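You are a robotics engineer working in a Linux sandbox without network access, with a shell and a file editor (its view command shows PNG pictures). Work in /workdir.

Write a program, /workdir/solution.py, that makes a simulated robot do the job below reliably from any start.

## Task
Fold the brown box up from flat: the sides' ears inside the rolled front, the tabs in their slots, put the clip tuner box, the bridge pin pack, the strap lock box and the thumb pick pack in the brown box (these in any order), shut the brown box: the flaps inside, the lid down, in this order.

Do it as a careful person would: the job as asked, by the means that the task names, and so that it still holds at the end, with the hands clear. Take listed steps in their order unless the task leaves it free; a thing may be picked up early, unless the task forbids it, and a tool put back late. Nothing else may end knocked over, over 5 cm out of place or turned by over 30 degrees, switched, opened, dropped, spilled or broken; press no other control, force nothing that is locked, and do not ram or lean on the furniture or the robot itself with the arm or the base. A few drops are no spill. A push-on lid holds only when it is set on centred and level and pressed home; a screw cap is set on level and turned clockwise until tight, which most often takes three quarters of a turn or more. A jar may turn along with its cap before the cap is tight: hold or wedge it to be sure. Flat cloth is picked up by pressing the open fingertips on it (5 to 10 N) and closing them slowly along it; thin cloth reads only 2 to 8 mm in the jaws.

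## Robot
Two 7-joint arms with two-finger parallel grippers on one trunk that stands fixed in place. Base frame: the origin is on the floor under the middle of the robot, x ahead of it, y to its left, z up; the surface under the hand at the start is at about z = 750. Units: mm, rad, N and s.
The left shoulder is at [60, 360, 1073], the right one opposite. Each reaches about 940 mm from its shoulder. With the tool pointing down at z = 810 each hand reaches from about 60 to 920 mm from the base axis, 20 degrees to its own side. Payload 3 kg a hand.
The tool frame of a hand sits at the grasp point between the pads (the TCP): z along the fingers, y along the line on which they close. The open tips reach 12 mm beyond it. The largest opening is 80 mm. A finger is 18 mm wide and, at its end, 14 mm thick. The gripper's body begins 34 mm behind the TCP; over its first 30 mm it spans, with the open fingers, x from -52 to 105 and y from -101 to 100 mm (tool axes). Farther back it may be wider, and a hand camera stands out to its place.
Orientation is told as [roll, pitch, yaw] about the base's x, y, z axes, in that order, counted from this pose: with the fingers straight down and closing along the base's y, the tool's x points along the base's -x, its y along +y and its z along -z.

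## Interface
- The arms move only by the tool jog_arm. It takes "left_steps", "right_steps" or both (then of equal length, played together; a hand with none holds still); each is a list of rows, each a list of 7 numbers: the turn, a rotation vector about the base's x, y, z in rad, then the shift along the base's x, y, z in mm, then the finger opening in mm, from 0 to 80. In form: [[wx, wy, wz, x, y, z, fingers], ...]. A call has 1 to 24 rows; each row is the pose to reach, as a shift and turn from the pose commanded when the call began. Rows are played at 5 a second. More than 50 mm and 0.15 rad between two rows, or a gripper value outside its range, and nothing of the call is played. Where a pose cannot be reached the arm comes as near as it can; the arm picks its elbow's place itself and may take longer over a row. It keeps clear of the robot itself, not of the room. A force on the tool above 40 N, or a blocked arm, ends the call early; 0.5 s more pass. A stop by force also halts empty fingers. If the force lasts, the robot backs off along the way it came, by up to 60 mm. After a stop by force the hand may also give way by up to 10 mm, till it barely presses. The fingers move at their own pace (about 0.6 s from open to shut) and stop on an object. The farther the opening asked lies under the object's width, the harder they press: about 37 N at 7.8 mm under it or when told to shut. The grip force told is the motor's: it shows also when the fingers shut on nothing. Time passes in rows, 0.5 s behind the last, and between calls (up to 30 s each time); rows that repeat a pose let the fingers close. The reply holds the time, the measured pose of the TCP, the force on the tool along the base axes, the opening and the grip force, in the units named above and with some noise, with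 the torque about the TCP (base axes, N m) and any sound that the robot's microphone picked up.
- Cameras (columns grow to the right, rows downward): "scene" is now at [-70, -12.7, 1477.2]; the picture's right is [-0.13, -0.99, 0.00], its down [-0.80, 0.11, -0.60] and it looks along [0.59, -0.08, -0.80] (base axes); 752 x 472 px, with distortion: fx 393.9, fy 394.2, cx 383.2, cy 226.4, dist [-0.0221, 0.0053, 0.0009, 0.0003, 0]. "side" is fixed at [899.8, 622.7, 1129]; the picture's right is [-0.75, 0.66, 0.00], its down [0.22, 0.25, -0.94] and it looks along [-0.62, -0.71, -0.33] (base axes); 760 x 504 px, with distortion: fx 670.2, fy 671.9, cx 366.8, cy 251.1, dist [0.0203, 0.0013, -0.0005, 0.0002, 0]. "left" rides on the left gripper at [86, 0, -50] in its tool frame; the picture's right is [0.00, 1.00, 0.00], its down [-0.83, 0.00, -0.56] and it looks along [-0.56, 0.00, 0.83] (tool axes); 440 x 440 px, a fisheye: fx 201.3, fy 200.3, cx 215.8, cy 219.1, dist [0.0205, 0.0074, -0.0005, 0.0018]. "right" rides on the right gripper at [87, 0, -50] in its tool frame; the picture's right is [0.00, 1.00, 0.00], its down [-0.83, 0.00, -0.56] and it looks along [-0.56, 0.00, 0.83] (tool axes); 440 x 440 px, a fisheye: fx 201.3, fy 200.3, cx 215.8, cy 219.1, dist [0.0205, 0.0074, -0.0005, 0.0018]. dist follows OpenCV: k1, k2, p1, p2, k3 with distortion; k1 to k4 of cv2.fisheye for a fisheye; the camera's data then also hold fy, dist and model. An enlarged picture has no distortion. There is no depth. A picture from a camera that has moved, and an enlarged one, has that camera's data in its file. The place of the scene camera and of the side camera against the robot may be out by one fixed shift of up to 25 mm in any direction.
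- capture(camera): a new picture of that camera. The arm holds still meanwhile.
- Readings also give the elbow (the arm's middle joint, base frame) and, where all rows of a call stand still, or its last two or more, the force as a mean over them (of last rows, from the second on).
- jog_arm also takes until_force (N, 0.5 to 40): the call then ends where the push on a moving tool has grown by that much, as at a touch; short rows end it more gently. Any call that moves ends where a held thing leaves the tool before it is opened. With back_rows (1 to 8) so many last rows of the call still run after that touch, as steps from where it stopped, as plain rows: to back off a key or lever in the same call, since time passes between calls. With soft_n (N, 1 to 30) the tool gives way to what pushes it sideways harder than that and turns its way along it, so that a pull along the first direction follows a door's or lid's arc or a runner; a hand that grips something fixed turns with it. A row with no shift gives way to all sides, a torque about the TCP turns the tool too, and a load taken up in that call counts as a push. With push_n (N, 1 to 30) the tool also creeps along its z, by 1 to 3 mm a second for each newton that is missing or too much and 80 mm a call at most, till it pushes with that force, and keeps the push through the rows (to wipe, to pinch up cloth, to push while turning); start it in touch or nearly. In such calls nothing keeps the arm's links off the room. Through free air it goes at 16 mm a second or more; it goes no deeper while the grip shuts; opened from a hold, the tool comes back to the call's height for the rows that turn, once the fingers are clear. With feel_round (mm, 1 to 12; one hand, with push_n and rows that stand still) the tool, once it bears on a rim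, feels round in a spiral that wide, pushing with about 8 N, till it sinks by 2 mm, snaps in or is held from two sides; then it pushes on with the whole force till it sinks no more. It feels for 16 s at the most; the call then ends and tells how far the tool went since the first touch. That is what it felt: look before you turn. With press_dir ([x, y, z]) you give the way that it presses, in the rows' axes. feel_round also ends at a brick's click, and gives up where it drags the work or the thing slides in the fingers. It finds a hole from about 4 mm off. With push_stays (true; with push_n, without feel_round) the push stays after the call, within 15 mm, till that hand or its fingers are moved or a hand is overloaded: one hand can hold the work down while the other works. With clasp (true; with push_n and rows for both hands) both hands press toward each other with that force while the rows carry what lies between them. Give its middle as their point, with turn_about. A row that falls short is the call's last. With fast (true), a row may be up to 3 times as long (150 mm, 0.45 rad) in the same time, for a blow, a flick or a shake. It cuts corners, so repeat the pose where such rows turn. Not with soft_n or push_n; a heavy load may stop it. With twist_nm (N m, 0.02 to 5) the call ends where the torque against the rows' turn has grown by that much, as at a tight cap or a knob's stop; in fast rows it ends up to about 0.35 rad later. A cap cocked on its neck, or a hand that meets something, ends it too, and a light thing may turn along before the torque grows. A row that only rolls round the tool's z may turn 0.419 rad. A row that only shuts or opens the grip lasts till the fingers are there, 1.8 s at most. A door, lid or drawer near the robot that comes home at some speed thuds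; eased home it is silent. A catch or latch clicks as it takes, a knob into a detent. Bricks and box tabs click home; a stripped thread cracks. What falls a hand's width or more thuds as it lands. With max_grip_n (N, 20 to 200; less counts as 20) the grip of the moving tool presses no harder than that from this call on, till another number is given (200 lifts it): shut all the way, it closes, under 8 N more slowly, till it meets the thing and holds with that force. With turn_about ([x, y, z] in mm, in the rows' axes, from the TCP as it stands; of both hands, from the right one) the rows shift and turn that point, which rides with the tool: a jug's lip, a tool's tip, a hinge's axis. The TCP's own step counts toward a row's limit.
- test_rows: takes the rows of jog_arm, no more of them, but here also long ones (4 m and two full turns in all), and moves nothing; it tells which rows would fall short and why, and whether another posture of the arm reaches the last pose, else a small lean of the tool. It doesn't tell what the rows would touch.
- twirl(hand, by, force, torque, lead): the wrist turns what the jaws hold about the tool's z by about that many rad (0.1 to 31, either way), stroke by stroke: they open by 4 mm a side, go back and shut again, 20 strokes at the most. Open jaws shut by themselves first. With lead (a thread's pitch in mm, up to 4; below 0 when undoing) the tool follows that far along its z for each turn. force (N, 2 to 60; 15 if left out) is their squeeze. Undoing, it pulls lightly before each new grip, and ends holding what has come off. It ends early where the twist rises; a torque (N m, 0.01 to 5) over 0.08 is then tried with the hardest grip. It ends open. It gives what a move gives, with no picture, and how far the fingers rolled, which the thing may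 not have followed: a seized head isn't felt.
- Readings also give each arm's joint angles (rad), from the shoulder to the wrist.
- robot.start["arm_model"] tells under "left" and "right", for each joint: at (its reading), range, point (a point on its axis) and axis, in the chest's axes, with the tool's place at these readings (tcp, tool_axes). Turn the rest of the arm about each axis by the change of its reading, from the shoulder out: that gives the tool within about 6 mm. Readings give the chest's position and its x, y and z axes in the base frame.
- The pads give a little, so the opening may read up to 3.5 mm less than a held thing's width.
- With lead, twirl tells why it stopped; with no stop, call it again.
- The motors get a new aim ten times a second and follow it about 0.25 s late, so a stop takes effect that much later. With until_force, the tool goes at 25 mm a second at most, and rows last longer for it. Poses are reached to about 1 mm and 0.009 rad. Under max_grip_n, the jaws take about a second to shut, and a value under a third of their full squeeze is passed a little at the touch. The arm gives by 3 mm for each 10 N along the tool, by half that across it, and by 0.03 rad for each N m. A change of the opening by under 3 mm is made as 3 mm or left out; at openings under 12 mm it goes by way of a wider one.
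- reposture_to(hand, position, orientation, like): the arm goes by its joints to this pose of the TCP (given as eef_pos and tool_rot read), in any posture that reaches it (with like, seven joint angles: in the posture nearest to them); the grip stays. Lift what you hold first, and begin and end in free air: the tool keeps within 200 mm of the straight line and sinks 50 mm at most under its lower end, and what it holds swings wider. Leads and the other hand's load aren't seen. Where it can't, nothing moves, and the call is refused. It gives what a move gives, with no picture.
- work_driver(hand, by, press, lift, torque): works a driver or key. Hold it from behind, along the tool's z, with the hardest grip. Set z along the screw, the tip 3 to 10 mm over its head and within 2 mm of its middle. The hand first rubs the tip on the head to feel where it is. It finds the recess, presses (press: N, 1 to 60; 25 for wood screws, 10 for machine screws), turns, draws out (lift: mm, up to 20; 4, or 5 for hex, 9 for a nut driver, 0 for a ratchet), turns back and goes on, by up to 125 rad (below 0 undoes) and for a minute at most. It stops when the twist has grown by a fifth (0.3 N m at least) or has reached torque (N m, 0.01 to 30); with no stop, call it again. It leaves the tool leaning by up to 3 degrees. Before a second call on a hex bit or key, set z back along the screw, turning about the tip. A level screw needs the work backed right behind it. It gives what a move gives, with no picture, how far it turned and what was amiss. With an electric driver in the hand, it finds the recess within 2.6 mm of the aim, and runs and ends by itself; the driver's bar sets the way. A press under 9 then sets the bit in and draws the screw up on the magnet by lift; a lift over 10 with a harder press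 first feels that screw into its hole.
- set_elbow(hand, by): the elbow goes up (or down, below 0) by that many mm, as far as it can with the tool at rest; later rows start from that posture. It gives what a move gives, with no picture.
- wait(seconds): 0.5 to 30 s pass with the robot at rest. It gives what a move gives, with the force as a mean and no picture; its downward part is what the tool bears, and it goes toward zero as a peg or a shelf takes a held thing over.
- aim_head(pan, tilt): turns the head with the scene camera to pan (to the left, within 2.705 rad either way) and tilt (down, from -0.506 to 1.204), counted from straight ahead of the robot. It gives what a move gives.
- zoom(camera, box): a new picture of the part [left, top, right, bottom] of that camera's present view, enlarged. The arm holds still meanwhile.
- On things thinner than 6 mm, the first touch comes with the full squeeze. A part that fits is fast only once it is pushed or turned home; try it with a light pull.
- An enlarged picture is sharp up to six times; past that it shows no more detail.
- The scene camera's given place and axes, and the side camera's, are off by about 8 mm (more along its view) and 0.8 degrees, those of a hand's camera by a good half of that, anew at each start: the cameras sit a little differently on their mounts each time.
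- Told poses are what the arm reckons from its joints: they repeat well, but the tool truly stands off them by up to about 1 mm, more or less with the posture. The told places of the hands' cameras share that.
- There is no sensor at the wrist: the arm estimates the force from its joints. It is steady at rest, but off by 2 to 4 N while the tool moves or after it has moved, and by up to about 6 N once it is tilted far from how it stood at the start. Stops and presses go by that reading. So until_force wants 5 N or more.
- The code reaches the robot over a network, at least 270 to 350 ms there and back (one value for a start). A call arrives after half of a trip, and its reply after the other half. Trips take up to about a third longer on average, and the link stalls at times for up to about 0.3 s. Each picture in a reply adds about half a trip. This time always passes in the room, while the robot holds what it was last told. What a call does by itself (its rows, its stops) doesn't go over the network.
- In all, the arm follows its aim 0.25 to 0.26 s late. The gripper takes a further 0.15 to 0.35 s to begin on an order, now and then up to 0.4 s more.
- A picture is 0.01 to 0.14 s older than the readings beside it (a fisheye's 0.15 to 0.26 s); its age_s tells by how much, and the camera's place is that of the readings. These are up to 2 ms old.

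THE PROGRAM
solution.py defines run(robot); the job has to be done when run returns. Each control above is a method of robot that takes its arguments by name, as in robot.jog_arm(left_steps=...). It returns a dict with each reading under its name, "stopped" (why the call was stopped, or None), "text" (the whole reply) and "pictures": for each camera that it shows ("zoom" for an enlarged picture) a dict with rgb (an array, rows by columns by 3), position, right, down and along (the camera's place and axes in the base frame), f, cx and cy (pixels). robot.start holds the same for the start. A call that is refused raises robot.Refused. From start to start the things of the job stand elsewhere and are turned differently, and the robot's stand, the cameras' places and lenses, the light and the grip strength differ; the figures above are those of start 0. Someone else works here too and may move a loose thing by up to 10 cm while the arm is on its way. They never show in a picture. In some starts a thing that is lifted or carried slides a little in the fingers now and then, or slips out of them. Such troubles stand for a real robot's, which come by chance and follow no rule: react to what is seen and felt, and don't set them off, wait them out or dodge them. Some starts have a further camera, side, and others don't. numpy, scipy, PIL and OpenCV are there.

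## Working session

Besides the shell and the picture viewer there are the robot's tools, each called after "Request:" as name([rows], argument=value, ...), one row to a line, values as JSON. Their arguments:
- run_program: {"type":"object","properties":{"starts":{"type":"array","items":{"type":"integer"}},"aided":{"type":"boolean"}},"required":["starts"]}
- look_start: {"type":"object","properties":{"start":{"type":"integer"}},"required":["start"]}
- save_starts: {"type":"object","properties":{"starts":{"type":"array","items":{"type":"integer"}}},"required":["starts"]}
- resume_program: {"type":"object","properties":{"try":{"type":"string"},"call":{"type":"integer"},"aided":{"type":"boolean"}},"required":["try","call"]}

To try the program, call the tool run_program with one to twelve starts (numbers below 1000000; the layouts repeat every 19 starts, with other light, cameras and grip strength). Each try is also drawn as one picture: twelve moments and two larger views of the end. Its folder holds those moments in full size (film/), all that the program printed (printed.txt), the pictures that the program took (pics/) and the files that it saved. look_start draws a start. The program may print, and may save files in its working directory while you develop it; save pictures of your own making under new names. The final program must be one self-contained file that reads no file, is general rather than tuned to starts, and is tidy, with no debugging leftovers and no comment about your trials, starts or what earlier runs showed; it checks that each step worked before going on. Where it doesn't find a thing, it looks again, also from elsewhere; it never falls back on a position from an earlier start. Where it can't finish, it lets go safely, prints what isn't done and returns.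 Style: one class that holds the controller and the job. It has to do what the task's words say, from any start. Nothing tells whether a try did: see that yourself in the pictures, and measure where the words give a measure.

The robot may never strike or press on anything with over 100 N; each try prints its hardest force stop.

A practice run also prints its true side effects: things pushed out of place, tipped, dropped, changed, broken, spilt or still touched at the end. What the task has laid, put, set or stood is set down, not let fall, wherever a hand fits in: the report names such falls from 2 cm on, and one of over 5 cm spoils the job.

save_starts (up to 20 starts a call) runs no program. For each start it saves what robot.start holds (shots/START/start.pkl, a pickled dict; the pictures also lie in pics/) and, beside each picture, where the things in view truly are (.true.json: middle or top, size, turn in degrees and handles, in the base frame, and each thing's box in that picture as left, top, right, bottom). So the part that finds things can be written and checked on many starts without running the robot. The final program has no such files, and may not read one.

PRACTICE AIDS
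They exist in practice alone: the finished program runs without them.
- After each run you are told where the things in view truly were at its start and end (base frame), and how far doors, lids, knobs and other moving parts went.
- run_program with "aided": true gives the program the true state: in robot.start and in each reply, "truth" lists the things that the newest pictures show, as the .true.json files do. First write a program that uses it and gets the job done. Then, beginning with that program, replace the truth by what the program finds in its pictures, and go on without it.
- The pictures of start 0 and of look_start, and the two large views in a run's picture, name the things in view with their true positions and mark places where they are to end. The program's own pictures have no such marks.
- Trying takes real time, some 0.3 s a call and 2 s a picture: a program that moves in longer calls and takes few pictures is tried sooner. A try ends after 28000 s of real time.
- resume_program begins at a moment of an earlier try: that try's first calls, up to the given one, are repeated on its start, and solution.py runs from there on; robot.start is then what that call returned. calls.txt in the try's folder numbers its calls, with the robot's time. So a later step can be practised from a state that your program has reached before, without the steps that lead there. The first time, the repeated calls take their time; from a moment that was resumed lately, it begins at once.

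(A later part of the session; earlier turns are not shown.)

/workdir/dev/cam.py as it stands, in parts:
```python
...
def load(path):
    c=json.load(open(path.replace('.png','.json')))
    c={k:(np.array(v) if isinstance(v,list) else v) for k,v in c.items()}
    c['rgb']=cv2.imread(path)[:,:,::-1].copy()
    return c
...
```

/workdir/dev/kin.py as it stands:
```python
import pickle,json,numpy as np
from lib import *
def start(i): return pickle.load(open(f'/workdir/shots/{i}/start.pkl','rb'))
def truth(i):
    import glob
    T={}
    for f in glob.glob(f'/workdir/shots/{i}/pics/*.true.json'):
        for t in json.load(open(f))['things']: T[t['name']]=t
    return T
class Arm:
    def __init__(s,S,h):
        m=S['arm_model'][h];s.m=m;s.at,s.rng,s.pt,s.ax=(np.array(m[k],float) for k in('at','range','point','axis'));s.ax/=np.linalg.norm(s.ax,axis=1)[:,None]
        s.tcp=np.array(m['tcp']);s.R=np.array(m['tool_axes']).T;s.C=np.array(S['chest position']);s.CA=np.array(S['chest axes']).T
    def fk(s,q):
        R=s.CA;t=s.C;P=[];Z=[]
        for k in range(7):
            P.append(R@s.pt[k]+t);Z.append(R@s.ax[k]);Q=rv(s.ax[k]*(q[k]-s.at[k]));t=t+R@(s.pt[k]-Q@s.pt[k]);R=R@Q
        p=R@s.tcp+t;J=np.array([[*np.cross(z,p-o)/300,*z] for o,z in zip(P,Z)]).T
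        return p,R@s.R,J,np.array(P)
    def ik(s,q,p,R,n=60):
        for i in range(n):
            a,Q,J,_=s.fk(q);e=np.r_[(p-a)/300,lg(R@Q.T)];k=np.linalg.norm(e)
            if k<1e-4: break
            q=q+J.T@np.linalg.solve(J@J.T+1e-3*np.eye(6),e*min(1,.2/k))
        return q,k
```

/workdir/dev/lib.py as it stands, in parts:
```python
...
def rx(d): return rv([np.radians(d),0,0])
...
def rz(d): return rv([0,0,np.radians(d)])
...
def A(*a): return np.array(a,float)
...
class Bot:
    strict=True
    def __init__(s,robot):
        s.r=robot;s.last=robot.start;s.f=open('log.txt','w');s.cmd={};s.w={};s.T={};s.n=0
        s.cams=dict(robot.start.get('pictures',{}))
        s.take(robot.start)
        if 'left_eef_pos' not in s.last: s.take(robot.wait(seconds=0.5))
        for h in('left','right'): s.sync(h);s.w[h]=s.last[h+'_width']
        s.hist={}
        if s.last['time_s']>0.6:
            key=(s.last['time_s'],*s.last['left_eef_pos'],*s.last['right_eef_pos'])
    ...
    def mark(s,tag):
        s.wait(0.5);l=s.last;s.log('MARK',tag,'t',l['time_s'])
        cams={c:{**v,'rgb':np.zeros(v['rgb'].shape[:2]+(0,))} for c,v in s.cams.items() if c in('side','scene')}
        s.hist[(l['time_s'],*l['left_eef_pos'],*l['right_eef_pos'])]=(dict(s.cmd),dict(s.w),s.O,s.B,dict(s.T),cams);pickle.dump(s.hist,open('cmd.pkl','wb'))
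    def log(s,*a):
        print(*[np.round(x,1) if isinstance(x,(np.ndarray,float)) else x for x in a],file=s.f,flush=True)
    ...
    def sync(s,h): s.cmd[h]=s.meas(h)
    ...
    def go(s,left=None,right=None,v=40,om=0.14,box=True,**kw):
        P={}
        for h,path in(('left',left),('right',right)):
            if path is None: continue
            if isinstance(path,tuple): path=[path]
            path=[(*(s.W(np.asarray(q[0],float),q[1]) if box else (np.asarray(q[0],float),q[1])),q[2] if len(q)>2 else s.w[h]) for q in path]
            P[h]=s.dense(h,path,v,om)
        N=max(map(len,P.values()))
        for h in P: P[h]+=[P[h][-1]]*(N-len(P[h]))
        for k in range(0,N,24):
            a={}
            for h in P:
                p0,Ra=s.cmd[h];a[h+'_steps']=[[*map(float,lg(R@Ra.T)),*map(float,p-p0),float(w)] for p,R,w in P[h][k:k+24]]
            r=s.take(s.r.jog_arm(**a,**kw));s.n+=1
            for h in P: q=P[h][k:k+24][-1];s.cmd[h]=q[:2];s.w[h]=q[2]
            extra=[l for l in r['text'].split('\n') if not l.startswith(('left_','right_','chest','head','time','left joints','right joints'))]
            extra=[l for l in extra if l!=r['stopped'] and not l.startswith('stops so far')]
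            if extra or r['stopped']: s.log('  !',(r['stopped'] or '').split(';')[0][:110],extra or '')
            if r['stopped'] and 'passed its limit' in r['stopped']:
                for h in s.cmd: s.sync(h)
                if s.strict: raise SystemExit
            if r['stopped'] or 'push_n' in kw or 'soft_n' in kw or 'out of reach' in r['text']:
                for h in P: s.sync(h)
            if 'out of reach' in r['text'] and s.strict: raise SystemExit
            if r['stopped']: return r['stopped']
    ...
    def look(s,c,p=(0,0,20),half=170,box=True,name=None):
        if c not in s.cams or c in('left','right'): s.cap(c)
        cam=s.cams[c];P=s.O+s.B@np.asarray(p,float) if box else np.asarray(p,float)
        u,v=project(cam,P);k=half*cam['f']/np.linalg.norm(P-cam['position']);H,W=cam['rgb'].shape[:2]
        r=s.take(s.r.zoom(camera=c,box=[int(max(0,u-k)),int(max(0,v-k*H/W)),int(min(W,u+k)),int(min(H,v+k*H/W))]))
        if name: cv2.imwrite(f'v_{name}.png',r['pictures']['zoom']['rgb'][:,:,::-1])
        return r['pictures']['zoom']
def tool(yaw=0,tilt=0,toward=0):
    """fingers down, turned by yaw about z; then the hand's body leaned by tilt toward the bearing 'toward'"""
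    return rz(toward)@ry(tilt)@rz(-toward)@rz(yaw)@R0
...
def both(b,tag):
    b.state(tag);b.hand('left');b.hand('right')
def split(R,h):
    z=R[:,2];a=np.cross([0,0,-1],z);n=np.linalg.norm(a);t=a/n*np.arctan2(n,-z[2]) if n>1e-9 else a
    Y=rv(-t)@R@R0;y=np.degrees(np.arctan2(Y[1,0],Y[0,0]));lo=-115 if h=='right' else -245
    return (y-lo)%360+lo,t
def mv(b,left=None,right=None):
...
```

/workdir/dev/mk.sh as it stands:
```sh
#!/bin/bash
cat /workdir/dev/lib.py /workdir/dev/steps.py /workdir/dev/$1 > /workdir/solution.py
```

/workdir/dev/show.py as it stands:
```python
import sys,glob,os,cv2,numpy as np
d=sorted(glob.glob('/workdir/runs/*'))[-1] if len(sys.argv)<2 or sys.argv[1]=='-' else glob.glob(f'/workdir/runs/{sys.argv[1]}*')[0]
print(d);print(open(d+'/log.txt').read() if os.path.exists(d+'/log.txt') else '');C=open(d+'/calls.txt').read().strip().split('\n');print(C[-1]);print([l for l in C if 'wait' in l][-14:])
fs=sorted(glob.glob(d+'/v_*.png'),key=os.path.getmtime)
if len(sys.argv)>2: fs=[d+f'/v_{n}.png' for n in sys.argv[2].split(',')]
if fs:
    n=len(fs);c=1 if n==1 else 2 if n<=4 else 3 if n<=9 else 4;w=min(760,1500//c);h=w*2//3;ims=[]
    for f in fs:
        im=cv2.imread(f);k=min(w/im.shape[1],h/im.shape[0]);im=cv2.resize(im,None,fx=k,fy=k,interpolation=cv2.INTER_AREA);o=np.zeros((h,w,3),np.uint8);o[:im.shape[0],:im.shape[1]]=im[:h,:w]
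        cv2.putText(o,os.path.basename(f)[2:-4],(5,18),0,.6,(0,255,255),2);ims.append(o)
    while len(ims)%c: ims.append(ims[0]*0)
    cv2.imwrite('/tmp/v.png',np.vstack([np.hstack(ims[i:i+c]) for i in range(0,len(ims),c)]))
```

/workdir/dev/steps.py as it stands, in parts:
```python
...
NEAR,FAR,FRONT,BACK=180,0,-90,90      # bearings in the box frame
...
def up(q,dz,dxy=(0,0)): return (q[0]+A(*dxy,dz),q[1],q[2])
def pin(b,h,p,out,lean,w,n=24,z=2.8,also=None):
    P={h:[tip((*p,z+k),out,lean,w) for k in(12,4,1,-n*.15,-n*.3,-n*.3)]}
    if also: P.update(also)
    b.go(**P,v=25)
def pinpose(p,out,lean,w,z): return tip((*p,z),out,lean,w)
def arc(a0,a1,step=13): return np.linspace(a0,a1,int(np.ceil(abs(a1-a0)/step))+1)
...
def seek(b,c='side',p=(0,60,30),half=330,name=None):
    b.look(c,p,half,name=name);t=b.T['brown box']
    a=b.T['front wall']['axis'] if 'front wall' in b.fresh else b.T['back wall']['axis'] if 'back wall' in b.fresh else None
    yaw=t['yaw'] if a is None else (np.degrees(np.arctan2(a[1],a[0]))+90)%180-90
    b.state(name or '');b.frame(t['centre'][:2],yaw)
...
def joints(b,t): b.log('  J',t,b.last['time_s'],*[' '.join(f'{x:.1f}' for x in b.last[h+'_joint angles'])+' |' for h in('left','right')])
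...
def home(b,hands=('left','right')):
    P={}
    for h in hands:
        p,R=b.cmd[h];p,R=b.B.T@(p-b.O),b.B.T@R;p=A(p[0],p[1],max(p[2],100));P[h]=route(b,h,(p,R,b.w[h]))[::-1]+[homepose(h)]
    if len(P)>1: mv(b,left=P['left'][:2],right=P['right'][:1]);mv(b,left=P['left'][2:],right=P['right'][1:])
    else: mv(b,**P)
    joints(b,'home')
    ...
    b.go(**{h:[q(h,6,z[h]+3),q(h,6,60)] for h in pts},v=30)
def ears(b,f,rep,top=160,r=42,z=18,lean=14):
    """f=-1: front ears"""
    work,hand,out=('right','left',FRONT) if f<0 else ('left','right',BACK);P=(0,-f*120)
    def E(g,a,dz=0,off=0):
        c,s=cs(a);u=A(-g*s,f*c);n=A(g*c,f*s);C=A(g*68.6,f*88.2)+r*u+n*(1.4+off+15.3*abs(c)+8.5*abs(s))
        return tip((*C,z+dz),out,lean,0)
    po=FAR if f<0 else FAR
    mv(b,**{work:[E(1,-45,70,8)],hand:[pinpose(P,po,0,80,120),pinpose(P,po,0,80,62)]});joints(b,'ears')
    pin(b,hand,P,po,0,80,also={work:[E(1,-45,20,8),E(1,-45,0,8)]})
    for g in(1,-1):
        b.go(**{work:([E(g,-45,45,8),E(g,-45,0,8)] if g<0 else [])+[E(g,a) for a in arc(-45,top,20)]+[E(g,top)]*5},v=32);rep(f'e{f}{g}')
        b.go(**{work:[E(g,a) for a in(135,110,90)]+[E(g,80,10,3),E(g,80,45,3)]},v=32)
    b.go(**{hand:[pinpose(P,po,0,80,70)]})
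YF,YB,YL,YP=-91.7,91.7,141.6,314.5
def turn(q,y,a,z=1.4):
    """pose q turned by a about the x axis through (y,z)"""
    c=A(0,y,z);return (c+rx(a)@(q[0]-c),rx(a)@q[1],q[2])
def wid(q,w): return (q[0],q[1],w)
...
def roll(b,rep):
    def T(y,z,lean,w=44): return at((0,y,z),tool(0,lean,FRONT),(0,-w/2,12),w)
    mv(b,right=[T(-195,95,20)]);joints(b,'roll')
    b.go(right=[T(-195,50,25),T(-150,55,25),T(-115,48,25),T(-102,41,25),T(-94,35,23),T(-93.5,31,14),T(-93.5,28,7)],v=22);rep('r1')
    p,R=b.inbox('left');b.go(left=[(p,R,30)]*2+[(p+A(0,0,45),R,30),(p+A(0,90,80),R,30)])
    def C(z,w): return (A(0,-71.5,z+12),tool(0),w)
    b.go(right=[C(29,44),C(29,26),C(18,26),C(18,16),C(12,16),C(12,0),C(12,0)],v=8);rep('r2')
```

View /tmp/v.png

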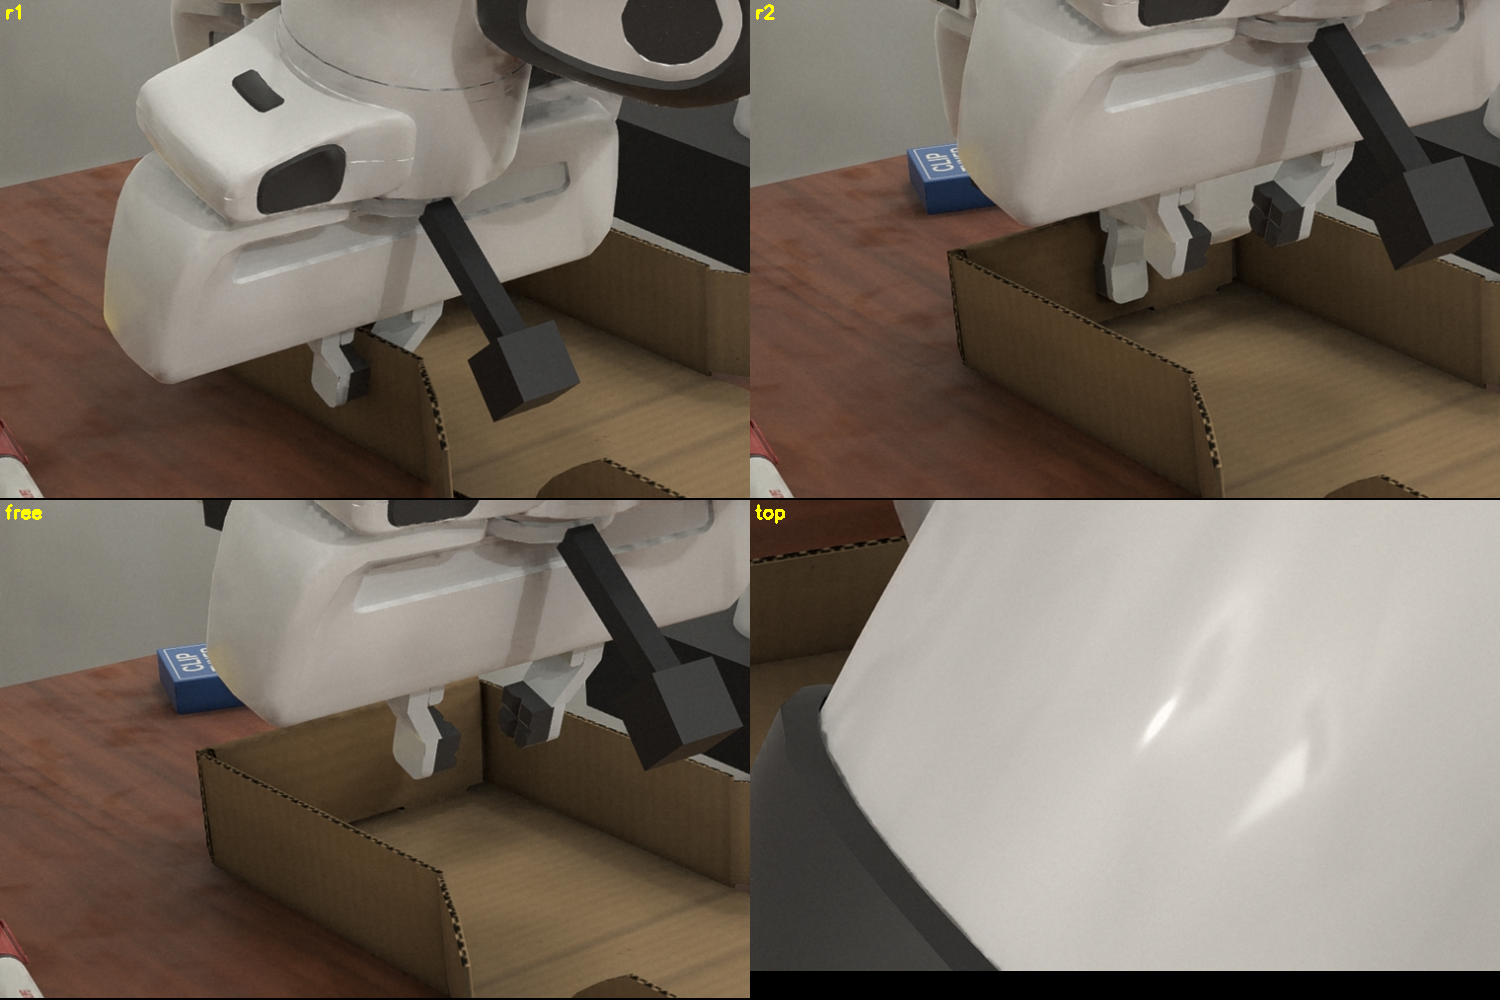

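```bash
cd /workdir/dev; python3 - <<'E'
import json,glob
J=json.load(open(glob.glob('/workdir/shots/0/pics/*scene*.true.json')[0]))
print(J.keys())
for k,v in J.items():
    if k!='things': print(k,v)
for t in J['things']:
    if any(s in t['name'] for s in('inside','pack','tuner','lock','goal')) or t['name']=='brown box' or 'inner' in t['name'] or 'top' in t['name']: print(t)
E
cat > sizes.py <<'E'
from kin import *
for i in range(19):
    T=truth(i);b=T['brown box'];O=A(*b['centre'][:2]);B=rz(b['yaw'])[:2,:2]
    print(i,b['size'],[ (n[:5],T[n]['size'],np.round(B.T@(A(*T[n]['centre'][:2])-O)).tolist()) for n in('clip tuner box','strap lock box','bridge pin pack','thumb pick pack') if n in T])
E
python3 sizes.py | cut -c1-260
```

```text
dict_keys(['time_s', 'things'])
time_s 0.0
{'name': 'brown box', 'centre': [470.0, -182.0, 751.0], 'size': [138.0, 183.0, 3.0], 'yaw': 3.0, 'tilt': 0, 'foot_top_z': [750.0, 753.0], 'box': [383, 192, 475, 251]}
{'name': 'clip tuner box', 'centre': [413.0, -466.0, 759.0], 'size': [62.0, 45.0, 18.0], 'yaw': -106.0, 'tilt': 0, 'foot_top_z': [750.0, 768.0], 'box': [539, 211, 570, 234]}
{'name': 'brown box inside', 'top': [470.0, -181.0, 753.0], 'size': [111.0, 146.0], 'yaw': 3.0}
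{'name': 'bridge pin pack', 'centre': [383.0, 216.0, 758.0], 'size': [55.0, 36.0, 16.0], 'yaw': -86.0, 'tilt': 0, 'foot_top_z': [750.0, 766.0], 'box': [238, 261, 266, 284]}
{'name': 'strap lock box', 'centre': [568.0, -462.0, 759.0], 'size': [56.0, 42.0, 18.0], 'yaw': 48.0, 'tilt': 0, 'foot_top_z': [750.0, 768.0], 'box': [513, 164, 543, 187]}
{'name': 'thumb pick pack', 'centre': [511.0, 246.0, 758.0], 'size': [50.0, 40.0, 17.0], 'yaw': -52.0, 'tilt': 0, 'foot_top_z': [750.0, 767.0], 'box': [227, 214, 256, 240]}
{'name': 'brown box inner wall', 'centre': [480.0, -355.0, 751.0], 'handles': [[481.0, -372.0, 751.0]], 'moves': 'turns', 'axis': [-1.0, -0.06, 0.0], 'pivot': [479.0, -330.0, 751.0], 'now': 0.0, 'shut_open': [90.0, 0.0], 'box': [478, 187, 518, 232]}
{'name': 'brown box wall top', 'centre': [478.0, -327.0, 751.0], 'moves': 'turns', 'axis': [-1.0, -0.06, 0.0], 'pivot': [478.0, -324.0, 751.0], 'now': -0.0, 'shut_open': [90.0, 0.0], 'box': [476, 189, 498, 232]}
0 [138.0, 183.0, 3.0] [('clip ', [62.0, 45.0, 18.0], [-72.0, -281.0]), ('strap', [56.0, 42.0, 18.0], [83.0, -285.0]), ('bridg', [55.0, 36.0, 16.0], [-66.0, 402.0]), ('thumb', [50.0, 40.0, 17.0], [63.0, 425.0])]
1 [138.0, 183.0, 3.0] [('clip ', [62.0, 45.0, 18.0], [37.0, -268.0]), ('strap', [56.0, 42.0, 18.0], [165.0, -263.0]), ('bridg', [55.0, 36.0, 16.0], [-34.0, 432.0]), ('thumb', [50.0, 40.0, 17.0], [121.0, 418.0])]
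2 [138.0, 183.0, 3.0] [('clip ', [62.0, 45.0, 18.0], [-19.0, -281.0]), ('strap', [56.0, 42.0, 18.0], [144.0, -160.0]), ('bridg', [55.0, 36.0, 16.0], [-84.0, 408.0]), ('thumb', [50.0, 40.0, 17.0], [-202.0, 297.0])]
3 [138.0, 183.0, 3.0] [('clip ', [62.0, 45.0, 18.0], [-84.0, -228.0]), ('strap', [56.0, 42.0, 18.0], [49.0, -290.0]), ('bridg', [55.0, 36.0, 16.0], [-42.0, 452.0]), ('thumb', [50.0, 40.0, 17.0], [58.0, 433.0])]
4 [138.0, 183.0, 3.0] [('clip ', [62.0, 45.0, 18.0], [-17.0, -274.0]), ('strap', [56.0, 42.0, 18.0], [105.0, -263.0]), ('bridg', [55.0, 36.0, 16.0], [-147.0, 392.0]), ('thumb', [50.0, 40.0, 17.0], [-45.0, 426.0])]
5 [138.0, 183.0, 3.0] [('clip ', [62.0, 45.0, 18.0], [76.0, -292.0]), ('strap', [56.0, 42.0, 18.0], [157.0, -242.0]), ('bridg', [55.0, 36.0, 16.0], [-172.0, 426.0]), ('thumb', [50.0, 40.0, 17.0], [-3.0, 449.0])]
6 [138.0, 183.0, 3.0] [('clip ', [62.0, 45.0, 18.0], [-177.0, -185.0]), ('strap', [56.0, 42.0, 18.0], [-57.0, -317.0]), ('bridg', [55.0, 36.0, 16.0], [193.0, 390.0]), ('thumb', [50.0, 40.0, 17.0], [281.0, 309.0])]
7 [138.0, 183.0, 3.0] [('clip ', [62.0, 45.0, 18.0], [-106.0, -233.0]), ('strap', [56.0, 42.0, 18.0], [71.0, -317.0]), ('bridg', [55.0, 36.0, 16.0], [47.0, 420.0]), ('thumb', [50.0, 40.0, 17.0], [195.0, 304.0])]
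8 [138.0, 183.0, 3.0] [('clip ', [62.0, 45.0, 18.0], [-45.0, -274.0]), ('strap', [56.0, 42.0, 18.0], [33.0, -270.0]), ('bridg', [55.0, 36.0, 16.0], [4.0, 484.0]), ('thumb', [50.0, 40.0, 17.0], [176.0, 397.0])]
9 [138.0, 183.0, 3.0] [('clip ', [62.0, 45.0, 18.0], [22.0, -328.0]), ('strap', [56.0, 42.0, 18.0], [165.0, -308.0]), ('bridg', [55.0, 36.0, 16.0], [-106.0, 402.0]), ('thumb', [50.0, 40.0, 17.0], [13.0, 417.0])]
10 [138.0, 183.0, 3.0] [('clip ', [62.0, 45.0, 18.0], [-171.0, -198.0]), ('strap', [56.0, 42.0, 18.0], [-39.0, -251.0]), ('bridg', [55.0, 36.0, 16.0], [144.0, 445.0]), ('thumb', [50.0, 40.0, 17.0], [160.0, 333.0])]
11 [138.0, 183.0, 3.0] [('clip ', [62.0, 45.0, 18.0], [-18.0, -271.0]), ('strap', [56.0, 42.0, 18.0], [104.0, -203.0]), ('bridg', [55.0, 36.0, 16.0], [-181.0, 426.0]), ('thumb', [50.0, 40.0, 17.0], [-73.0, 408.0])]
12 [138.0, 183.0, 3.0] [('clip ', [62.0, 45.0, 18.0], [-150.0, -227.0]), ('strap', [56.0, 42.0, 18.0], [-78.0, -255.0]), ('bridg', [55.0, 36.0, 16.0], [152.0, 425.0]), ('thumb', [50.0, 40.0, 17.0], [229.0, 385.0])]
13 [138.0, 183.0, 3.0] [('clip ', [62.0, 45.0, 18.0], [16.0, -282.0]), ('strap', [56.0, 42.0, 18.0], [151.0, -304.0]), ('bridg', [55.0, 36.0, 16.0], [-214.0, 353.0]), ('thumb', [50.0, 40.0, 17.0], [-169.0, 208.0])]
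14 [138.0, 183.0, 3.0] [('clip ', [62.0, 45.0, 18.0], [-121.0, -229.0]), ('strap', [56.0, 42.0, 18.0], [-2.0, -274.0]), ('bridg', [55.0, 36.0, 16.0], [151.0, 371.0]), ('thumb', [50.0, 40.0, 17.0], [213.0, 310.0])]
15 [138.0, 183.0, 3.0] [('clip ', [62.0, 45.0, 18.0], [-141.0, -189.0]), ('strap', [56.0, 42.0, 18.0], [-4.0, -303.0]), ('bridg', [55.0, 36.0, 16.0], [7.0, 445.0]), ('thumb', [50.0, 40.0, 17.0], [133.0, 368.0])]
16 [138.0, 183.0, 3.0] [('clip ', [62.0, 45.0, 18.0], [-121.0, -269.0]), ('strap', [56.0, 42.0, 18.0], [71.0, -310.0]), ('bridg', [55.0, 36.0, 16.0], [56.0, 394.0]), ('thumb', [50.0, 40.0, 17.0], [144.0, 310.0])]
17 [138.0, 183.0, 3.0] [('clip ', [62.0, 45.0, 18.0], [84.0, -256.0]), ('strap', [56.0, 42.0, 18.0], [205.0, -255.0]), ('bridg', [55.0, 36.0, 16.0], [-200.0, 381.0]), ('thumb', [50.0, 40.0, 17.0], [-95.0, 364.0])]
18 [138.0, 183.0, 3.0] [('clip ', [62.0, 45.0, 18.0], [-19.0, -260.0]), ('strap', [56.0, 42.0, 18.0], [148.0, -242.0]), ('bridg', [55.0, 36.0, 16.0], [-85.0, 474.0]), ('thumb', [50.0, 40.0, 17.0], [71.0, 465.0])]
```

```bash
cd /workdir/dev; python3 - <<'E'
s=open('steps.py').read()
s=s.replace("C(18,26),C(18,16),C(12,16),C(12,0),C(12,0)],v=8);rep('r2')","C(20,26),C(20,14),C(20,0),C(20,0)],v=8);b.log(b.last['text']);rep('r2')\n    b.O=b.O+b.B@A(0,16.8,0)")
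s=s.replace("def ears(b,f,rep,top=160,r=42,z=18,lean=14):","def ears(b,f,rep,top=160,r=42,z=18,lean=14,held=False):")
s=s.replace("""    mv(b,**{work:[E(1,-45,70,8)],hand:[pinpose(P,po,0,80,120),pinpose(P,po,0,80,62)]});joints(b,'ears')
    pin(b,hand,P,po,0,80,also={work:[E(1,-45,20,8),E(1,-45,0,8)]})
""","""    if held: mv(b,**{work:[E(1,-45,45,8)]});b.go(**{work:[E(1,-45,0,8)]},v=30)
    else:
        mv(b,**{work:[E(1,-45,70,8)],hand:[pinpose(P,po,0,80,120),pinpose(P,po,0,80,62)]});joints(b,'ears')
        pin(b,hand,P,po,0,80,also={work:[E(1,-45,20,8),E(1,-45,0,8)]})
""").replace("    b.go(**{hand:[pinpose(P,po,0,80,70)]})","    if not held: b.go(**{hand:[pinpose(P,po,0,80,70)]})")
s+='''
def flap(b,rep,pitch=30,top=120,yaw=0):
    G=(A(0,-88.3,32),tool(0),0)
    def box(q,t): return up(turn(q,-93,t,0),t*.6)
    def K(t,f,l=0,w=0,back=0): return box(turn(turn((A(0,YP+27+back,1.4),rx(-90)@tool(yaw),w),YP,f),YL,l),t)
    mv(b,left=[(A(0,330,330),tool(yaw,30,BACK),50),K(pitch,0,0,50,50)]);joints(b,'flap0')
    b.go(right=[box(G,t) for t in arc(0,pitch,7)],left=[K(pitch,0,0,50,50)],v=40)
    b.go(left=[K(pitch,0,0,50)],v=25);b.go(left=[K(pitch,0)]*2);rep('grip')
    k=np.linspace(0,1,9)[1:]
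    b.go(right=[box(G,pitch*(1-u)) for u in k],left=[K(pitch*(1-u),70*u,8*u) for u in k],v=48)
    b.go(right=[wid(G,30)]*2+[wid(up(G,70),30),wid(up(G,100,(0,-80)),30)])
    b.go(left=[K(0,f,8) for f in arc(70,top,7)]+[K(0,top,8)]*8);rep('twist');joints(b,'twist')
    b.go(left=[K(0,f,8) for f in arc(top,62,7)]+[K(0,62,8,20)]*2+[K(0,62,8,20,60)])
'''
open('steps.py','w').write(s)
E
cat > e10.py <<'E'
def main(b):
    def rep(t): b.look('side',(0,100,70),330,name=t);both(b,t)
    roll(b,rep);ears(b,1,rep,z=23,lean=22,held=True);b.mark('be')
    flap(b,rep);home(b);seek(b,name='free');b.mark('flap')
E
./mk.sh e10.py
```

```text
(no output)
```

Request:
resume_program(try="051_start0", call=132, aided=true)

```text
start 0: the program ran to its end; ended at 313 s after 29 calls; force stops 0; side effects: none; picture: runs/053_start0/film.png
truly, at the start (base frame, mm): brown box middle [470.0, -182.0, 751.0], turned 3.0 degrees; clip tuner box middle [413.0, -466.0, 759.0], turned -106.0 degrees; brown box inside top [470.0, -181.0, 753.0], turned 3.0 degrees; bridge pin pack middle [383.0, 216.0, 758.0], turned -86.0 degrees; strap lock box middle [568.0, -462.0, 759.0], turned 48.0 degrees; thumb pick pack middle [511.0, 246.0, 758.0], turned -52.0 degrees; brown box inner wall middle [480.0, -355.0, 751.0], turned to 0.0 degrees (shut 90.0, open 0.0); brown box wall top middle [478.0, -327.0, 751.0], turned to -0.0 degrees (shut 90.0, open 0.0); brown box right front ear middle [571.0, -294.0, 751.0], turned to -0.0 degrees (shut 90.0, open 0.0); brown box front wall middle [477.0, -299.0, 751.0], turned to -0.0 degrees (shut 90.0, open 0.0); cross screwdriver middle [645.0, 120.0, 765.0], turned -97.0 degrees; brown box left front ear middle [383.0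, -305.0, 751.0], turned to -0.0 degrees (shut 90.0, open 0.0); largest hex key middle [727.0, 130.0, 765.0], turned to -0.0 degrees (shut 0.0, open 180.0); microfibre cloth middle [737.0, -402.0, 753.0], its own corners [[602.0, -290.0, 753.0], [623.0, -528.0, 754.0], [864.0, -509.0, 753.0], [843.0, -271.0, 753.0]], 100% lying open; second hex key middle [733.0, 136.0, 765.0], turned to -0.0 degrees (shut 0.0, open 180.0); third hex key middle [737.0, 141.0, 765.0], turned to -0.0 degrees (shut 0.0, open 180.0)
truly, at the end (base frame, mm): brown box middle [442.0, -159.0, 751.0], turned 3.0 degrees; clip tuner box middle [413.0, -466.0, 759.0], turned -106.0 degrees; brown box inside top [442.0, -157.0, 753.0], turned 3.0 degrees; bridge pin pack middle [384.0, 223.0, 758.0], turned -88.0 degrees; strap lock box middle [568.0, -462.0, 759.0], turned 48.0 degrees; thumb pick pack middle [511.0, 246.0, 758.0], turned -52.0 degrees; brown box wall top middle [448.0, -280.0, 794.0], turned to 54.6 degrees (shut 90.0, open 0.0); brown box inner wall middle [446.0, -255.0, 804.0], turned to 59.2 degrees (shut 90.0, open 0.0); brown box right front ear middle [488.0, -248.0, 779.0], turned to 83.9 degrees (shut 90.0, open 0.0); brown box front wall middle [447.0, -266.0, 771.0], turned to 52.3 degrees (shut 90.0, open 0.0); brown box lid flap middle [426.0, 175.0, 755.0], turned to 0.3 degrees (shut 90.0, open 0.0); brown box left front ear middle [404.0, -252.0, 779.0], turned to 84.8 degrees (shut 90.0, open 0.0); brown box right lid wing middle [496.0, 75.0, 773.0], turned to 88.3 degrees (shut 90.0, open 0.0); brown box lid middle [431.0, 69.0, 754.0], turned to -1.4 degrees (shut 90.0, open 0.0); brown box right side middle [513.0, -156.0, 777.0], turned to 85.4 degrees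 (shut 90.0, open 0.0); brown box left lid wing middle [366.0, 69.0, 773.0], turned to 87.5 degrees (shut 90.0, open 0.0)
truly, parts that move: brown box inner wall turns from 90 (shut) to 0 (open) degrees: 0 at the start, 0 to 109.6 on the way, 59.2 at the end; brown box wall top turns from 90 (shut) to 0 (open) degrees: -0 at the start, -0 to 97.4 on the way, 54.6 at the end; brown box right front ear turns from 90 (shut) to 0 (open) degrees: -0 at the start, -0 to 90 on the way, 83.9 at the end; brown box front wall turns from 90 (shut) to 0 (open) degrees: -0 at the start, -0 to 90.5 on the way, 52.3 at the end; brown box left front ear turns from 90 (shut) to 0 (open) degrees: -0 at the start, -0 to 93.7 on the way, 84.8 at the end; largest hex key turns from 0 (shut) to 180 (open) degrees: -0 at the start, -0 to -0 on the way, -0 at the end; second hex key turns from 0 (shut) to 180 (open) degrees: -0 at the start, -0 to -0 on the way, -0 at the end; third hex key turns from 0 (shut) to 180 (open) degrees: -0 at the start, -0 to -0 on the way, -0 at the end
```

```bash
cd /workdir/dev; python3 show.py | cut -c1-420
```

```text
/workdir/runs/053_start0
resumed uns/051_start0/cmd.pkl 251.9
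  J roll 253.7 0.4 0.8 0.4 1.9 -0.0 0.2 -0.8 | -1.6 -0.6 1.6 2.6 1.2 1.1 -1.0 |
  S r1 inwa=32 wato=86 frwa=90 lfrea=94 rsi=90 rfrea=90 rbaea=-26 lsi=89 bawa=2 box[ 1. -0.  1.] y3.0 t0
  H  left [69.3 44.9 37. ] w 2.6 F [ 3.3 -1.2  0.2] q56 [-0.035, 0.246]
  H  right [ -0.  -72.9  44.1] w 44.5 F [-0.4 -1.9  3.2] q56 [1.429, 0.794]
  ! stopped in row 3 (right hand): the held thing left the tool 
time_s: 262.8
left_eef_pos: [505.3, -37.2, 866.8]
left_tool_rot: [0.004, -0.356, -1.517]
left_ft_force: [2.8, -1.3, -0.1]
left_wrist_torque: [0.05, 0.04, -0.18]
left_width: 29.4
left_grasp_force: 0.0
left_joint angles: [-0.065, 0.529, 0.733, 2.217, -0.194, 0.305, -0.778]
left_elbow: [275.0, 319.1, 1315.1]
right_eef_pos: [446.6, -246.5, 790.1]
right_tool_rot: [0.0, -0.005, 0.052]
right_ft_force: [-0.1, -0.2, 1.2]
right_wrist_torque: [0.14, -0.03, 0.1]
right_width: 25.3
right_grasp_force: 2.2
right_joint angles: [-1.449, -0.815, 1.974, 2.566, 1.377, 0.749, -0.679]
right_elbow: [104.9, -101.1, 1266.1]
right joints allow a turn about the tool's z of: [2.618, -3.491]
chest position: [0.0, -0.0, 1073.0]
chest axes: [[1.0, 0.0, 0.0], [0.0, 1.0, 0.0], [0.0, 0.0, 1.0]]
head pan, tilt: [-0.134, 0.932]
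stopped in row 3 (right hand): the held thing left the tool; the commanded pose is now the measured one
  S r2 wato=97 inwa=48 frwa=90 lfrea=90 rfrea=90 rbaea=-26 lsi=90 rsi=90 bawa=2 rliwi=88 box[1. 9. 1.] y3.0 t0
  H  left [ 69.1 134.5 116.8] w 29.4 F [ 2.7 -1.4 -0.1] q56 [-0.194, 0.305]
  H  right [  0.  -71.6  40.1] w 25.3 F [-0.1 -0.2  1.2] q56 [1.377, 0.749]
  S e11 wato=97 inwa=48 frwa=90 rbaea=151 lfrea=90 rfrea=90 bawa=2 rsi=90 lsi=90 lbaea=-28 box[ 1. -8.  1.] y3.0 t0
  H  left [36.6 59.6 37.1] w 0.0 F [-0.8 -2.9 -1.2] q56 [-0.257, 0.127]
  H  right [  0.1 -88.5  40.3] w 25.3 F [-0.1 -1.7  1.4] q56 [1.377, 0.749]
  S e1-1 wato=97 inwa=48 frwa=90 lbaea=152 lfrea=90 rfrea=90 bawa=2 lsi=90 rbaea=82 rsi=90 box[ 0. -8.  1.] y3.0 t0
  H  left [-35.9  59.5  37.8] w 0.0 F [ 1.1 -1.   0.2] q56 [-0.26, 0.002]
  H  right [  0.  -88.6  40.4] w 25.3 F [-0.8 -1.6  1.7] q56 [1.375, 0.749]
MARK be t 282.5
  J flap0 285.6 -1.7 1.0 1.8 2.9 0.1 0.4 0.1 | -1.4 -0.8 2.0 2.6 1.4 0.7 -0.7 |
  S grip inwa=97 frwa=89 wato=74 lfrea=90 rfrea=90 lifl=0 lsi=90 rsi=90 li=-2 lliwi=88 box[ 0. -9. 46.] y3.0 t22
  H  left [  0.6 282.9 236.2] w 0.0 F [ 2.3  0.8 -1.3] q56 [0.113, 0.194]
  H  right [-1.000e-01 -1.052e+02  4.850e+01] w 12.2 F [ 0.9 -0.6  2.1] q56 [1.545, 1.063]
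  S twist lifl=0 li=-1 lliwi=88 rliwi=88 wato=55 inwa=59 frwa=52 rfrea=84 lfrea=85 bawa=2 box[-0. -1.  1.] y3.0 t0
  H  left [2.000e-01 2.973e+02 4.600e+01] w 0.0 F [-0.1 -0.7  0.1] q56 [-0.632, 1.035]
  H  right [  -0.3 -168.5  131.8] w 30.1 F [ 0.4  0.5 -0.3] q56 [1.082, 0.853]
  J twist 302.5 0.6 0.4 0.1 2.3 -0.6 1.0 1.2 | -1.3 -0.7 1.5 2.7 1.1 0.9 -0.7 |
  J home 311.3 -1.6 0.5 1.8 2.6 -0.7 0.8 -0.7 | -1.2 -0.4 1.3 2.6 0.6 0.8 -2.0 |
  S free wato=55 inwa=59 rfrea=84 frwa=52 lifl=0 lfrea=85 rliwi=88 li=-1 rsi=85 lliwi=88 box[-0. -1.  1.] y3.0 t0
MARK flap t 313.2

161 313.2 s wait
['7 11.4 s wait', '19 30.8 s wait', '31 54.5 s wait', '43 74.5 s wait', '54 95.5 s wait', '65 117.1 s wait', '82 153.0 s wait', '99 187.6 s wait', '112 215.8 s wait', '122 234.8 s wait', '132 251.9 s wait', '147 282.5 s wait', '161 313.2 s wait']
```

View /tmp/v.png

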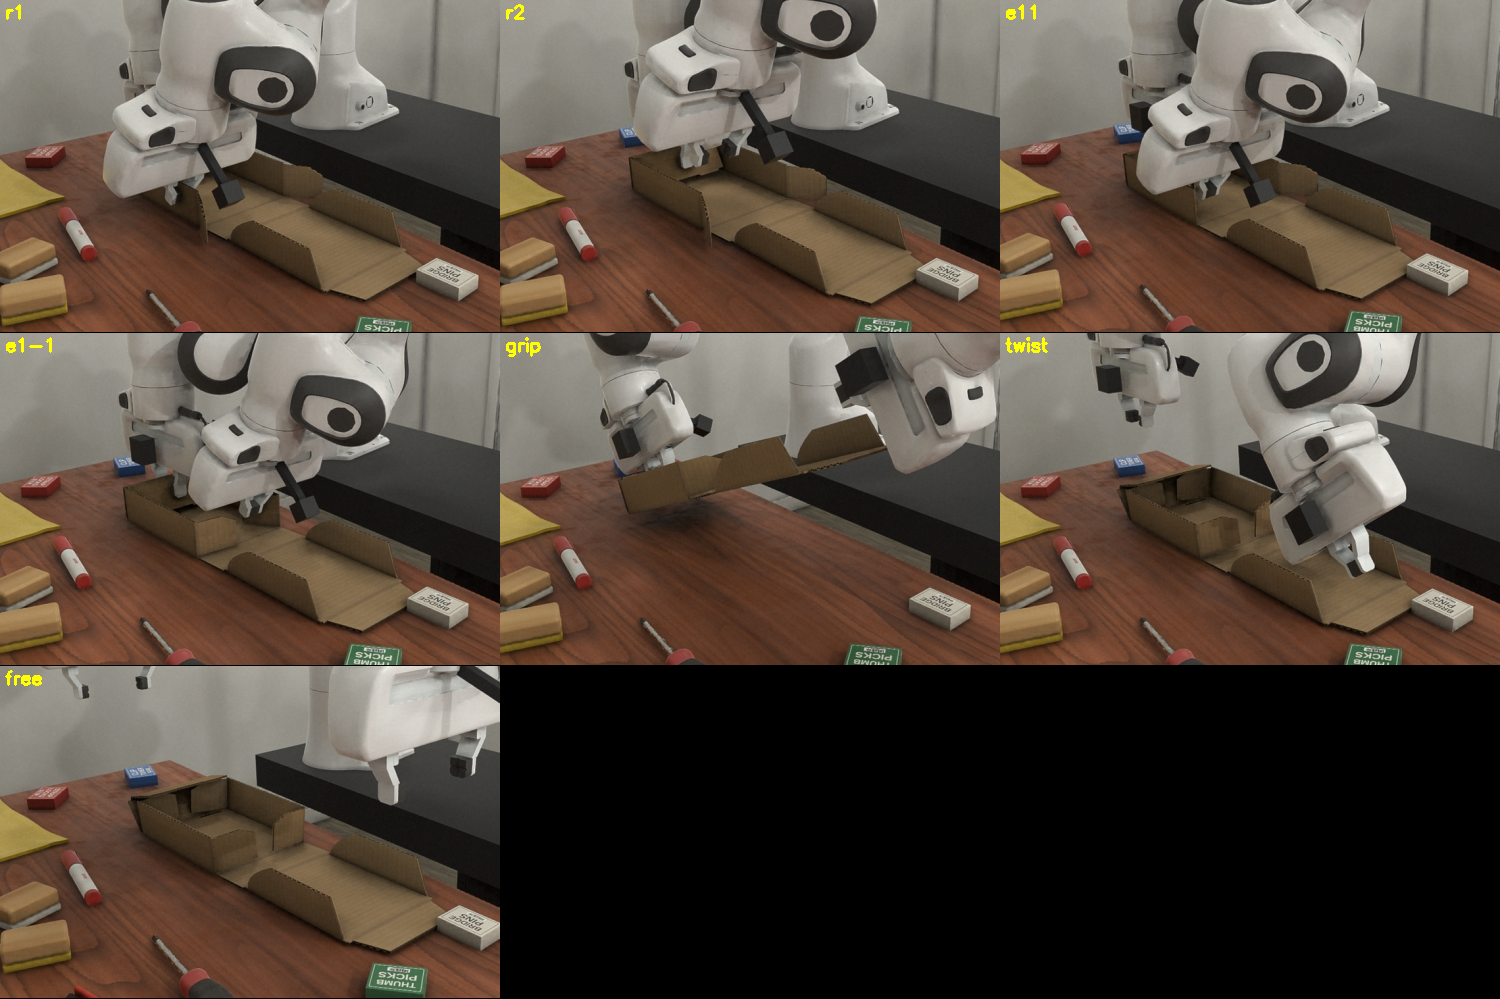

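```bash
cd /workdir/dev; python3 - <<'E'
s=open('lib.py').read()
s=s.replace("""        for k in range(0,N,24):
            a={}""","""        k=-24
        while (k:=k+24)<N:
            a={}""")
s=s.replace("""            if r['stopped'] and 'passed its limit'""","""            if r['stopped'] and 'held thing left' in r['stopped'] and s.loose:
                for h in P: s.sync(h)
                k+=int(r['stopped'].split('row ')[1].split()[0])-25;continue
            if r['stopped'] and 'passed its limit'""").replace("    strict=True\n","    strict=True;loose=True\n")
s=s.replace("'left joints','right joints'))]","'left joints','right joints'))]+[f'{k_}:{v_}' for k_,v_ in r.items() if 'sound' in k_ and v_]")
open('lib.py','w').write(s)
E
./mk.sh e10.py
```

```text
(no output)
```

Request:
resume_program(try="051_start0", call=132, aided=true)

```text
start 0: the program ran to its end; ended at 313 s after 29 calls; force stops 0; side effects: none; picture: runs/054_start0/film.png
truly, at the start (base frame, mm): brown box middle [470.0, -182.0, 751.0], turned 3.0 degrees; clip tuner box middle [413.0, -466.0, 759.0], turned -106.0 degrees; brown box inside top [470.0, -181.0, 753.0], turned 3.0 degrees; bridge pin pack middle [383.0, 216.0, 758.0], turned -86.0 degrees; strap lock box middle [568.0, -462.0, 759.0], turned 48.0 degrees; thumb pick pack middle [511.0, 246.0, 758.0], turned -52.0 degrees; brown box inner wall middle [480.0, -355.0, 751.0], turned to 0.0 degrees (shut 90.0, open 0.0); brown box wall top middle [478.0, -327.0, 751.0], turned to -0.0 degrees (shut 90.0, open 0.0); brown box right front ear middle [571.0, -294.0, 751.0], turned to -0.0 degrees (shut 90.0, open 0.0); brown box front wall middle [477.0, -299.0, 751.0], turned to -0.0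 degrees (shut 90.0, open 0.0); cross screwdriver middle [645.0, 120.0, 765.0], turned -97.0 degrees; brown box left front ear middle [383.0, -305.0, 751.0], turned to -0.0 degrees (shut 90.0, open 0.0); largest hex key middle [727.0, 130.0, 765.0], turned to -0.0 degrees (shut 0.0, open 180.0); microfibre cloth middle [737.0, -402.0, 753.0], its own corners [[602.0, -290.0, 753.0], [623.0, -528.0, 754.0], [864.0, -509.0, 753.0], [843.0, -271.0, 753.0]], 100% lying open; second hex key middle [733.0, 136.0, 765.0], turned to -0.0 degrees (shut 0.0, open 180.0); third hex key middle [737.0, 141.0, 765.0], turned to -0.0 degrees (shut 0.0, open 180.0)
truly, at the end (base frame, mm): brown box middle [438.0, -160.0, 751.0], turned 3.0 degrees; clip tuner box middle [413.0, -466.0, 759.0], turned -106.0 degrees; brown box inside top [438.0, -158.0, 753.0], turned 3.0 degrees; bridge pin pack middle [385.0, 229.0, 758.0], turned -89.0 degrees; strap lock box middle [568.0, -462.0, 759.0], turned 48.0 degrees; thumb pick pack middle [511.0, 246.0, 758.0], turned -52.0 degrees; brown box wall top middle [445.0, -282.0, 794.0], turned to 50.5 degrees (shut 90.0, open 0.0); brown box inner wall middle [443.0, -257.0, 804.0], turned to 61.9 degrees (shut 90.0, open 0.0); brown box lid flap middle [420.0, 162.0, 779.0], turned to 64.2 degrees (shut 90.0, open 0.0); brown box right front ear middle [486.0, -249.0, 780.0], turned to 83.7 degrees (shut 90.0, open 0.0); brown box front wall middle [444.0, -267.0, 771.0], turned to 51.5 degrees (shut 90.0, open 0.0); brown box left front ear middle [400.0, -253.0, 780.0], turned to 84.6 degrees (shut 90.0, open 0.0); brown box right lid wing middle [490.0, 74.0, 777.0], turned to 88.3 degrees (shut 90.0, open 0.0); brown box lid middle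 [426.0, 68.0, 757.0], turned to -0.8 degrees (shut 90.0, open 0.0); brown box right side middle [510.0, -156.0, 777.0], turned to 83.7 degrees (shut 90.0, open 0.0); brown box left lid wing middle [360.0, 67.0, 777.0], turned to 87.5 degrees (shut 90.0, open 0.0)
truly, parts that move: brown box inner wall turns from 90 (shut) to 0 (open) degrees: 0 at the start, 0 to 108.4 on the way, 61.9 at the end; brown box wall top turns from 90 (shut) to 0 (open) degrees: -0 at the start, -0 to 87.2 on the way, 50.5 at the end; brown box right front ear turns from 90 (shut) to 0 (open) degrees: -0 at the start, -0 to 90.1 on the way, 83.7 at the end; brown box front wall turns from 90 (shut) to 0 (open) degrees: -0 at the start, -0 to 90.5 on the way, 51.5 at the end; brown box left front ear turns from 90 (shut) to 0 (open) degrees: -0 at the start, -0 to 93.4 on the way, 84.6 at the end; largest hex key turns from 0 (shut) to 180 (open) degrees: -0 at the start, -0 to -0 on the way, -0 at the end; second hex key turns from 0 (shut) to 180 (open) degrees: -0 at the start, -0 to -0 on the way, -0 at the end; third hex key turns from 0 (shut) to 180 (open) degrees: -0 at the start, -0 to -0 on the way, -0 at the end
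```

```bash
cd /workdir/dev; python3 show.py | grep -v '^left\|^chest\|^head' | cut -c1-420
```

```text
/workdir/runs/054_start0
resumed uns/051_start0/cmd.pkl 251.9
  J roll 253.7 0.4 0.8 0.4 1.9 -0.0 0.2 -0.8 | -1.6 -0.6 1.6 2.6 1.2 1.1 -1.0 |
  S r1 inwa=32 wato=86 frwa=90 lfrea=93 rsi=90 rfrea=90 rbaea=-26 lsi=89 bawa=2 box[-0. -1.  1.] y3.0 t0
  H  left [69.1 44.7 37. ] w 2.6 F [ 2.2 -1.   1. ] q56 [-0.035, 0.244]
  H  right [  0.  -73.3  44. ] w 44.5 F [0.4 0.6 3.6] q56 [1.429, 0.792]
time_s: 263.8
right_eef_pos: [446.4, -247.4, 785.5]
right_tool_rot: [0.025, 0.0, 0.061]
right_ft_force: [-1.6, -1.7, 10.8]
right_mean force: [-1.64, -1.49, 10.88]
right_wrist_torque: [0.51, 0.02, 0.12]
right_width: 16.0
right_grasp_force: 34.8
right_joint angles: [-1.482, -0.805, 1.993, 2.56, 1.396, 0.752, -0.717]
right_elbow: [112.8, -103.0, 1268.1]
right joints allow a turn about the tool's z of: [2.793, -3.491]
  S r2 inwa=86 frwa=90 wato=79 lfrea=90 rfrea=90 rbaea=-26 lsi=89 rsi=89 bawa=2 rliwi=88 box[-0. 12.  1.] y4.0 t0
  H  left [ 68.8 134.5 116.9] w 29.4 F [ 3.5 -0.8 -0.3] q56 [-0.201, 0.3]
  H  right [ -0.2 -72.5  35.5] w 16.0 F [-1.7 -1.4 10.9] q56 [1.396, 0.752]
  S e11 inwa=106 frwa=90 wato=74 rbaea=157 lfrea=90 rfrea=90 rsi=88 bawa=2 lsi=88 lbaea=-28 box[-0. -1.  1.] y3.0 t0
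  H  left [36.7 59.4 37.7] w 0.0 F [ 1.8 -0.6 -0.3] q56 [-0.265, 0.138]
  H  right [ -0.1 -89.   35.5] w 9.0 F [ 1.1 -1.1  9.9] q56 [1.384, 0.744]
  S e1-1 inwa=106 frwa=90 wato=74 lbaea=155 lfrea=90 rfrea=90 lsi=88 bawa=2 rbaea=86 rsi=88 box[-0.  0.  2.] y3.0 t0
  H  left [-36.4  59.5  37.4] w 0.0 F [ 3.1 -1.5 -0.7] q56 [-0.271, 0.01]
  H  right [  0.  -88.8  35.5] w 9.0 F [-1.5 -0.9 10.3] q56 [1.386, 0.744]
MARK be t 283.4
  J flap0 286.6 -1.7 1.0 1.8 2.9 0.1 0.4 0.1 | -1.5 -0.8 2.0 2.6 1.4 0.7 -0.7 |
  S grip inwa=107 lifl=-0 frwa=90 wato=74 lfrea=90 rfrea=90 lsi=88 rsi=88 li=-2 rliwi=88 box[ -1. -12.  63.] y4.0 t30
  H  left [  0.6 282.7 236.2] w 2.6 F [ 1.6 -2.1 -0.6] q56 [0.133, 0.201]
  H  right [  -0.  -105.5   48.9] w 9.0 F [ 0.3 -0.8  2.4] q56 [1.532, 1.061]
  S twist lifl=121 li=2 rliwi=88 lliwi=88 wato=70 frwa=90 inwa=108 rfrea=90 lfrea=90 bawa=4 box[-3. -1.  2.] y3.0 t0
  H  left [  0.9 296.   47.1] w 2.6 F [-0.  -0.3 -0.2] q56 [-0.63, 1.03]
  H  right [  -0.5 -169.2  132.4] w 30.1 F [-0.5  1.5 -0.9] q56 [1.061, 0.857]
  J twist 302.6 0.5 0.4 0.2 2.3 -0.6 1.0 1.2 | -1.3 -0.7 1.5 2.7 1.1 0.9 -0.7 |
  J home 311.4 -1.6 0.5 1.8 2.6 -0.7 0.9 -0.7 | -1.2 -0.4 1.3 2.6 0.6 0.8 -2.0 |
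  S free wato=50 inwa=62 lifl=64 rfrea=84 frwa=52 lfrea=85 rliwi=88 li=-1 rsi=84 lliwi=88 box[-4. -2.  1.] y3.0 t0
MARK flap t 313.3

161 313.3 s wait
['7 11.4 s wait', '19 30.8 s wait', '31 54.5 s wait', '43 74.5 s wait', '54 95.5 s wait', '65 117.1 s wait', '82 153.0 s wait', '99 187.6 s wait', '112 215.8 s wait', '122 234.8 s wait', '132 251.9 s wait', '147 283.4 s wait', '161 313.3 s wait']
```

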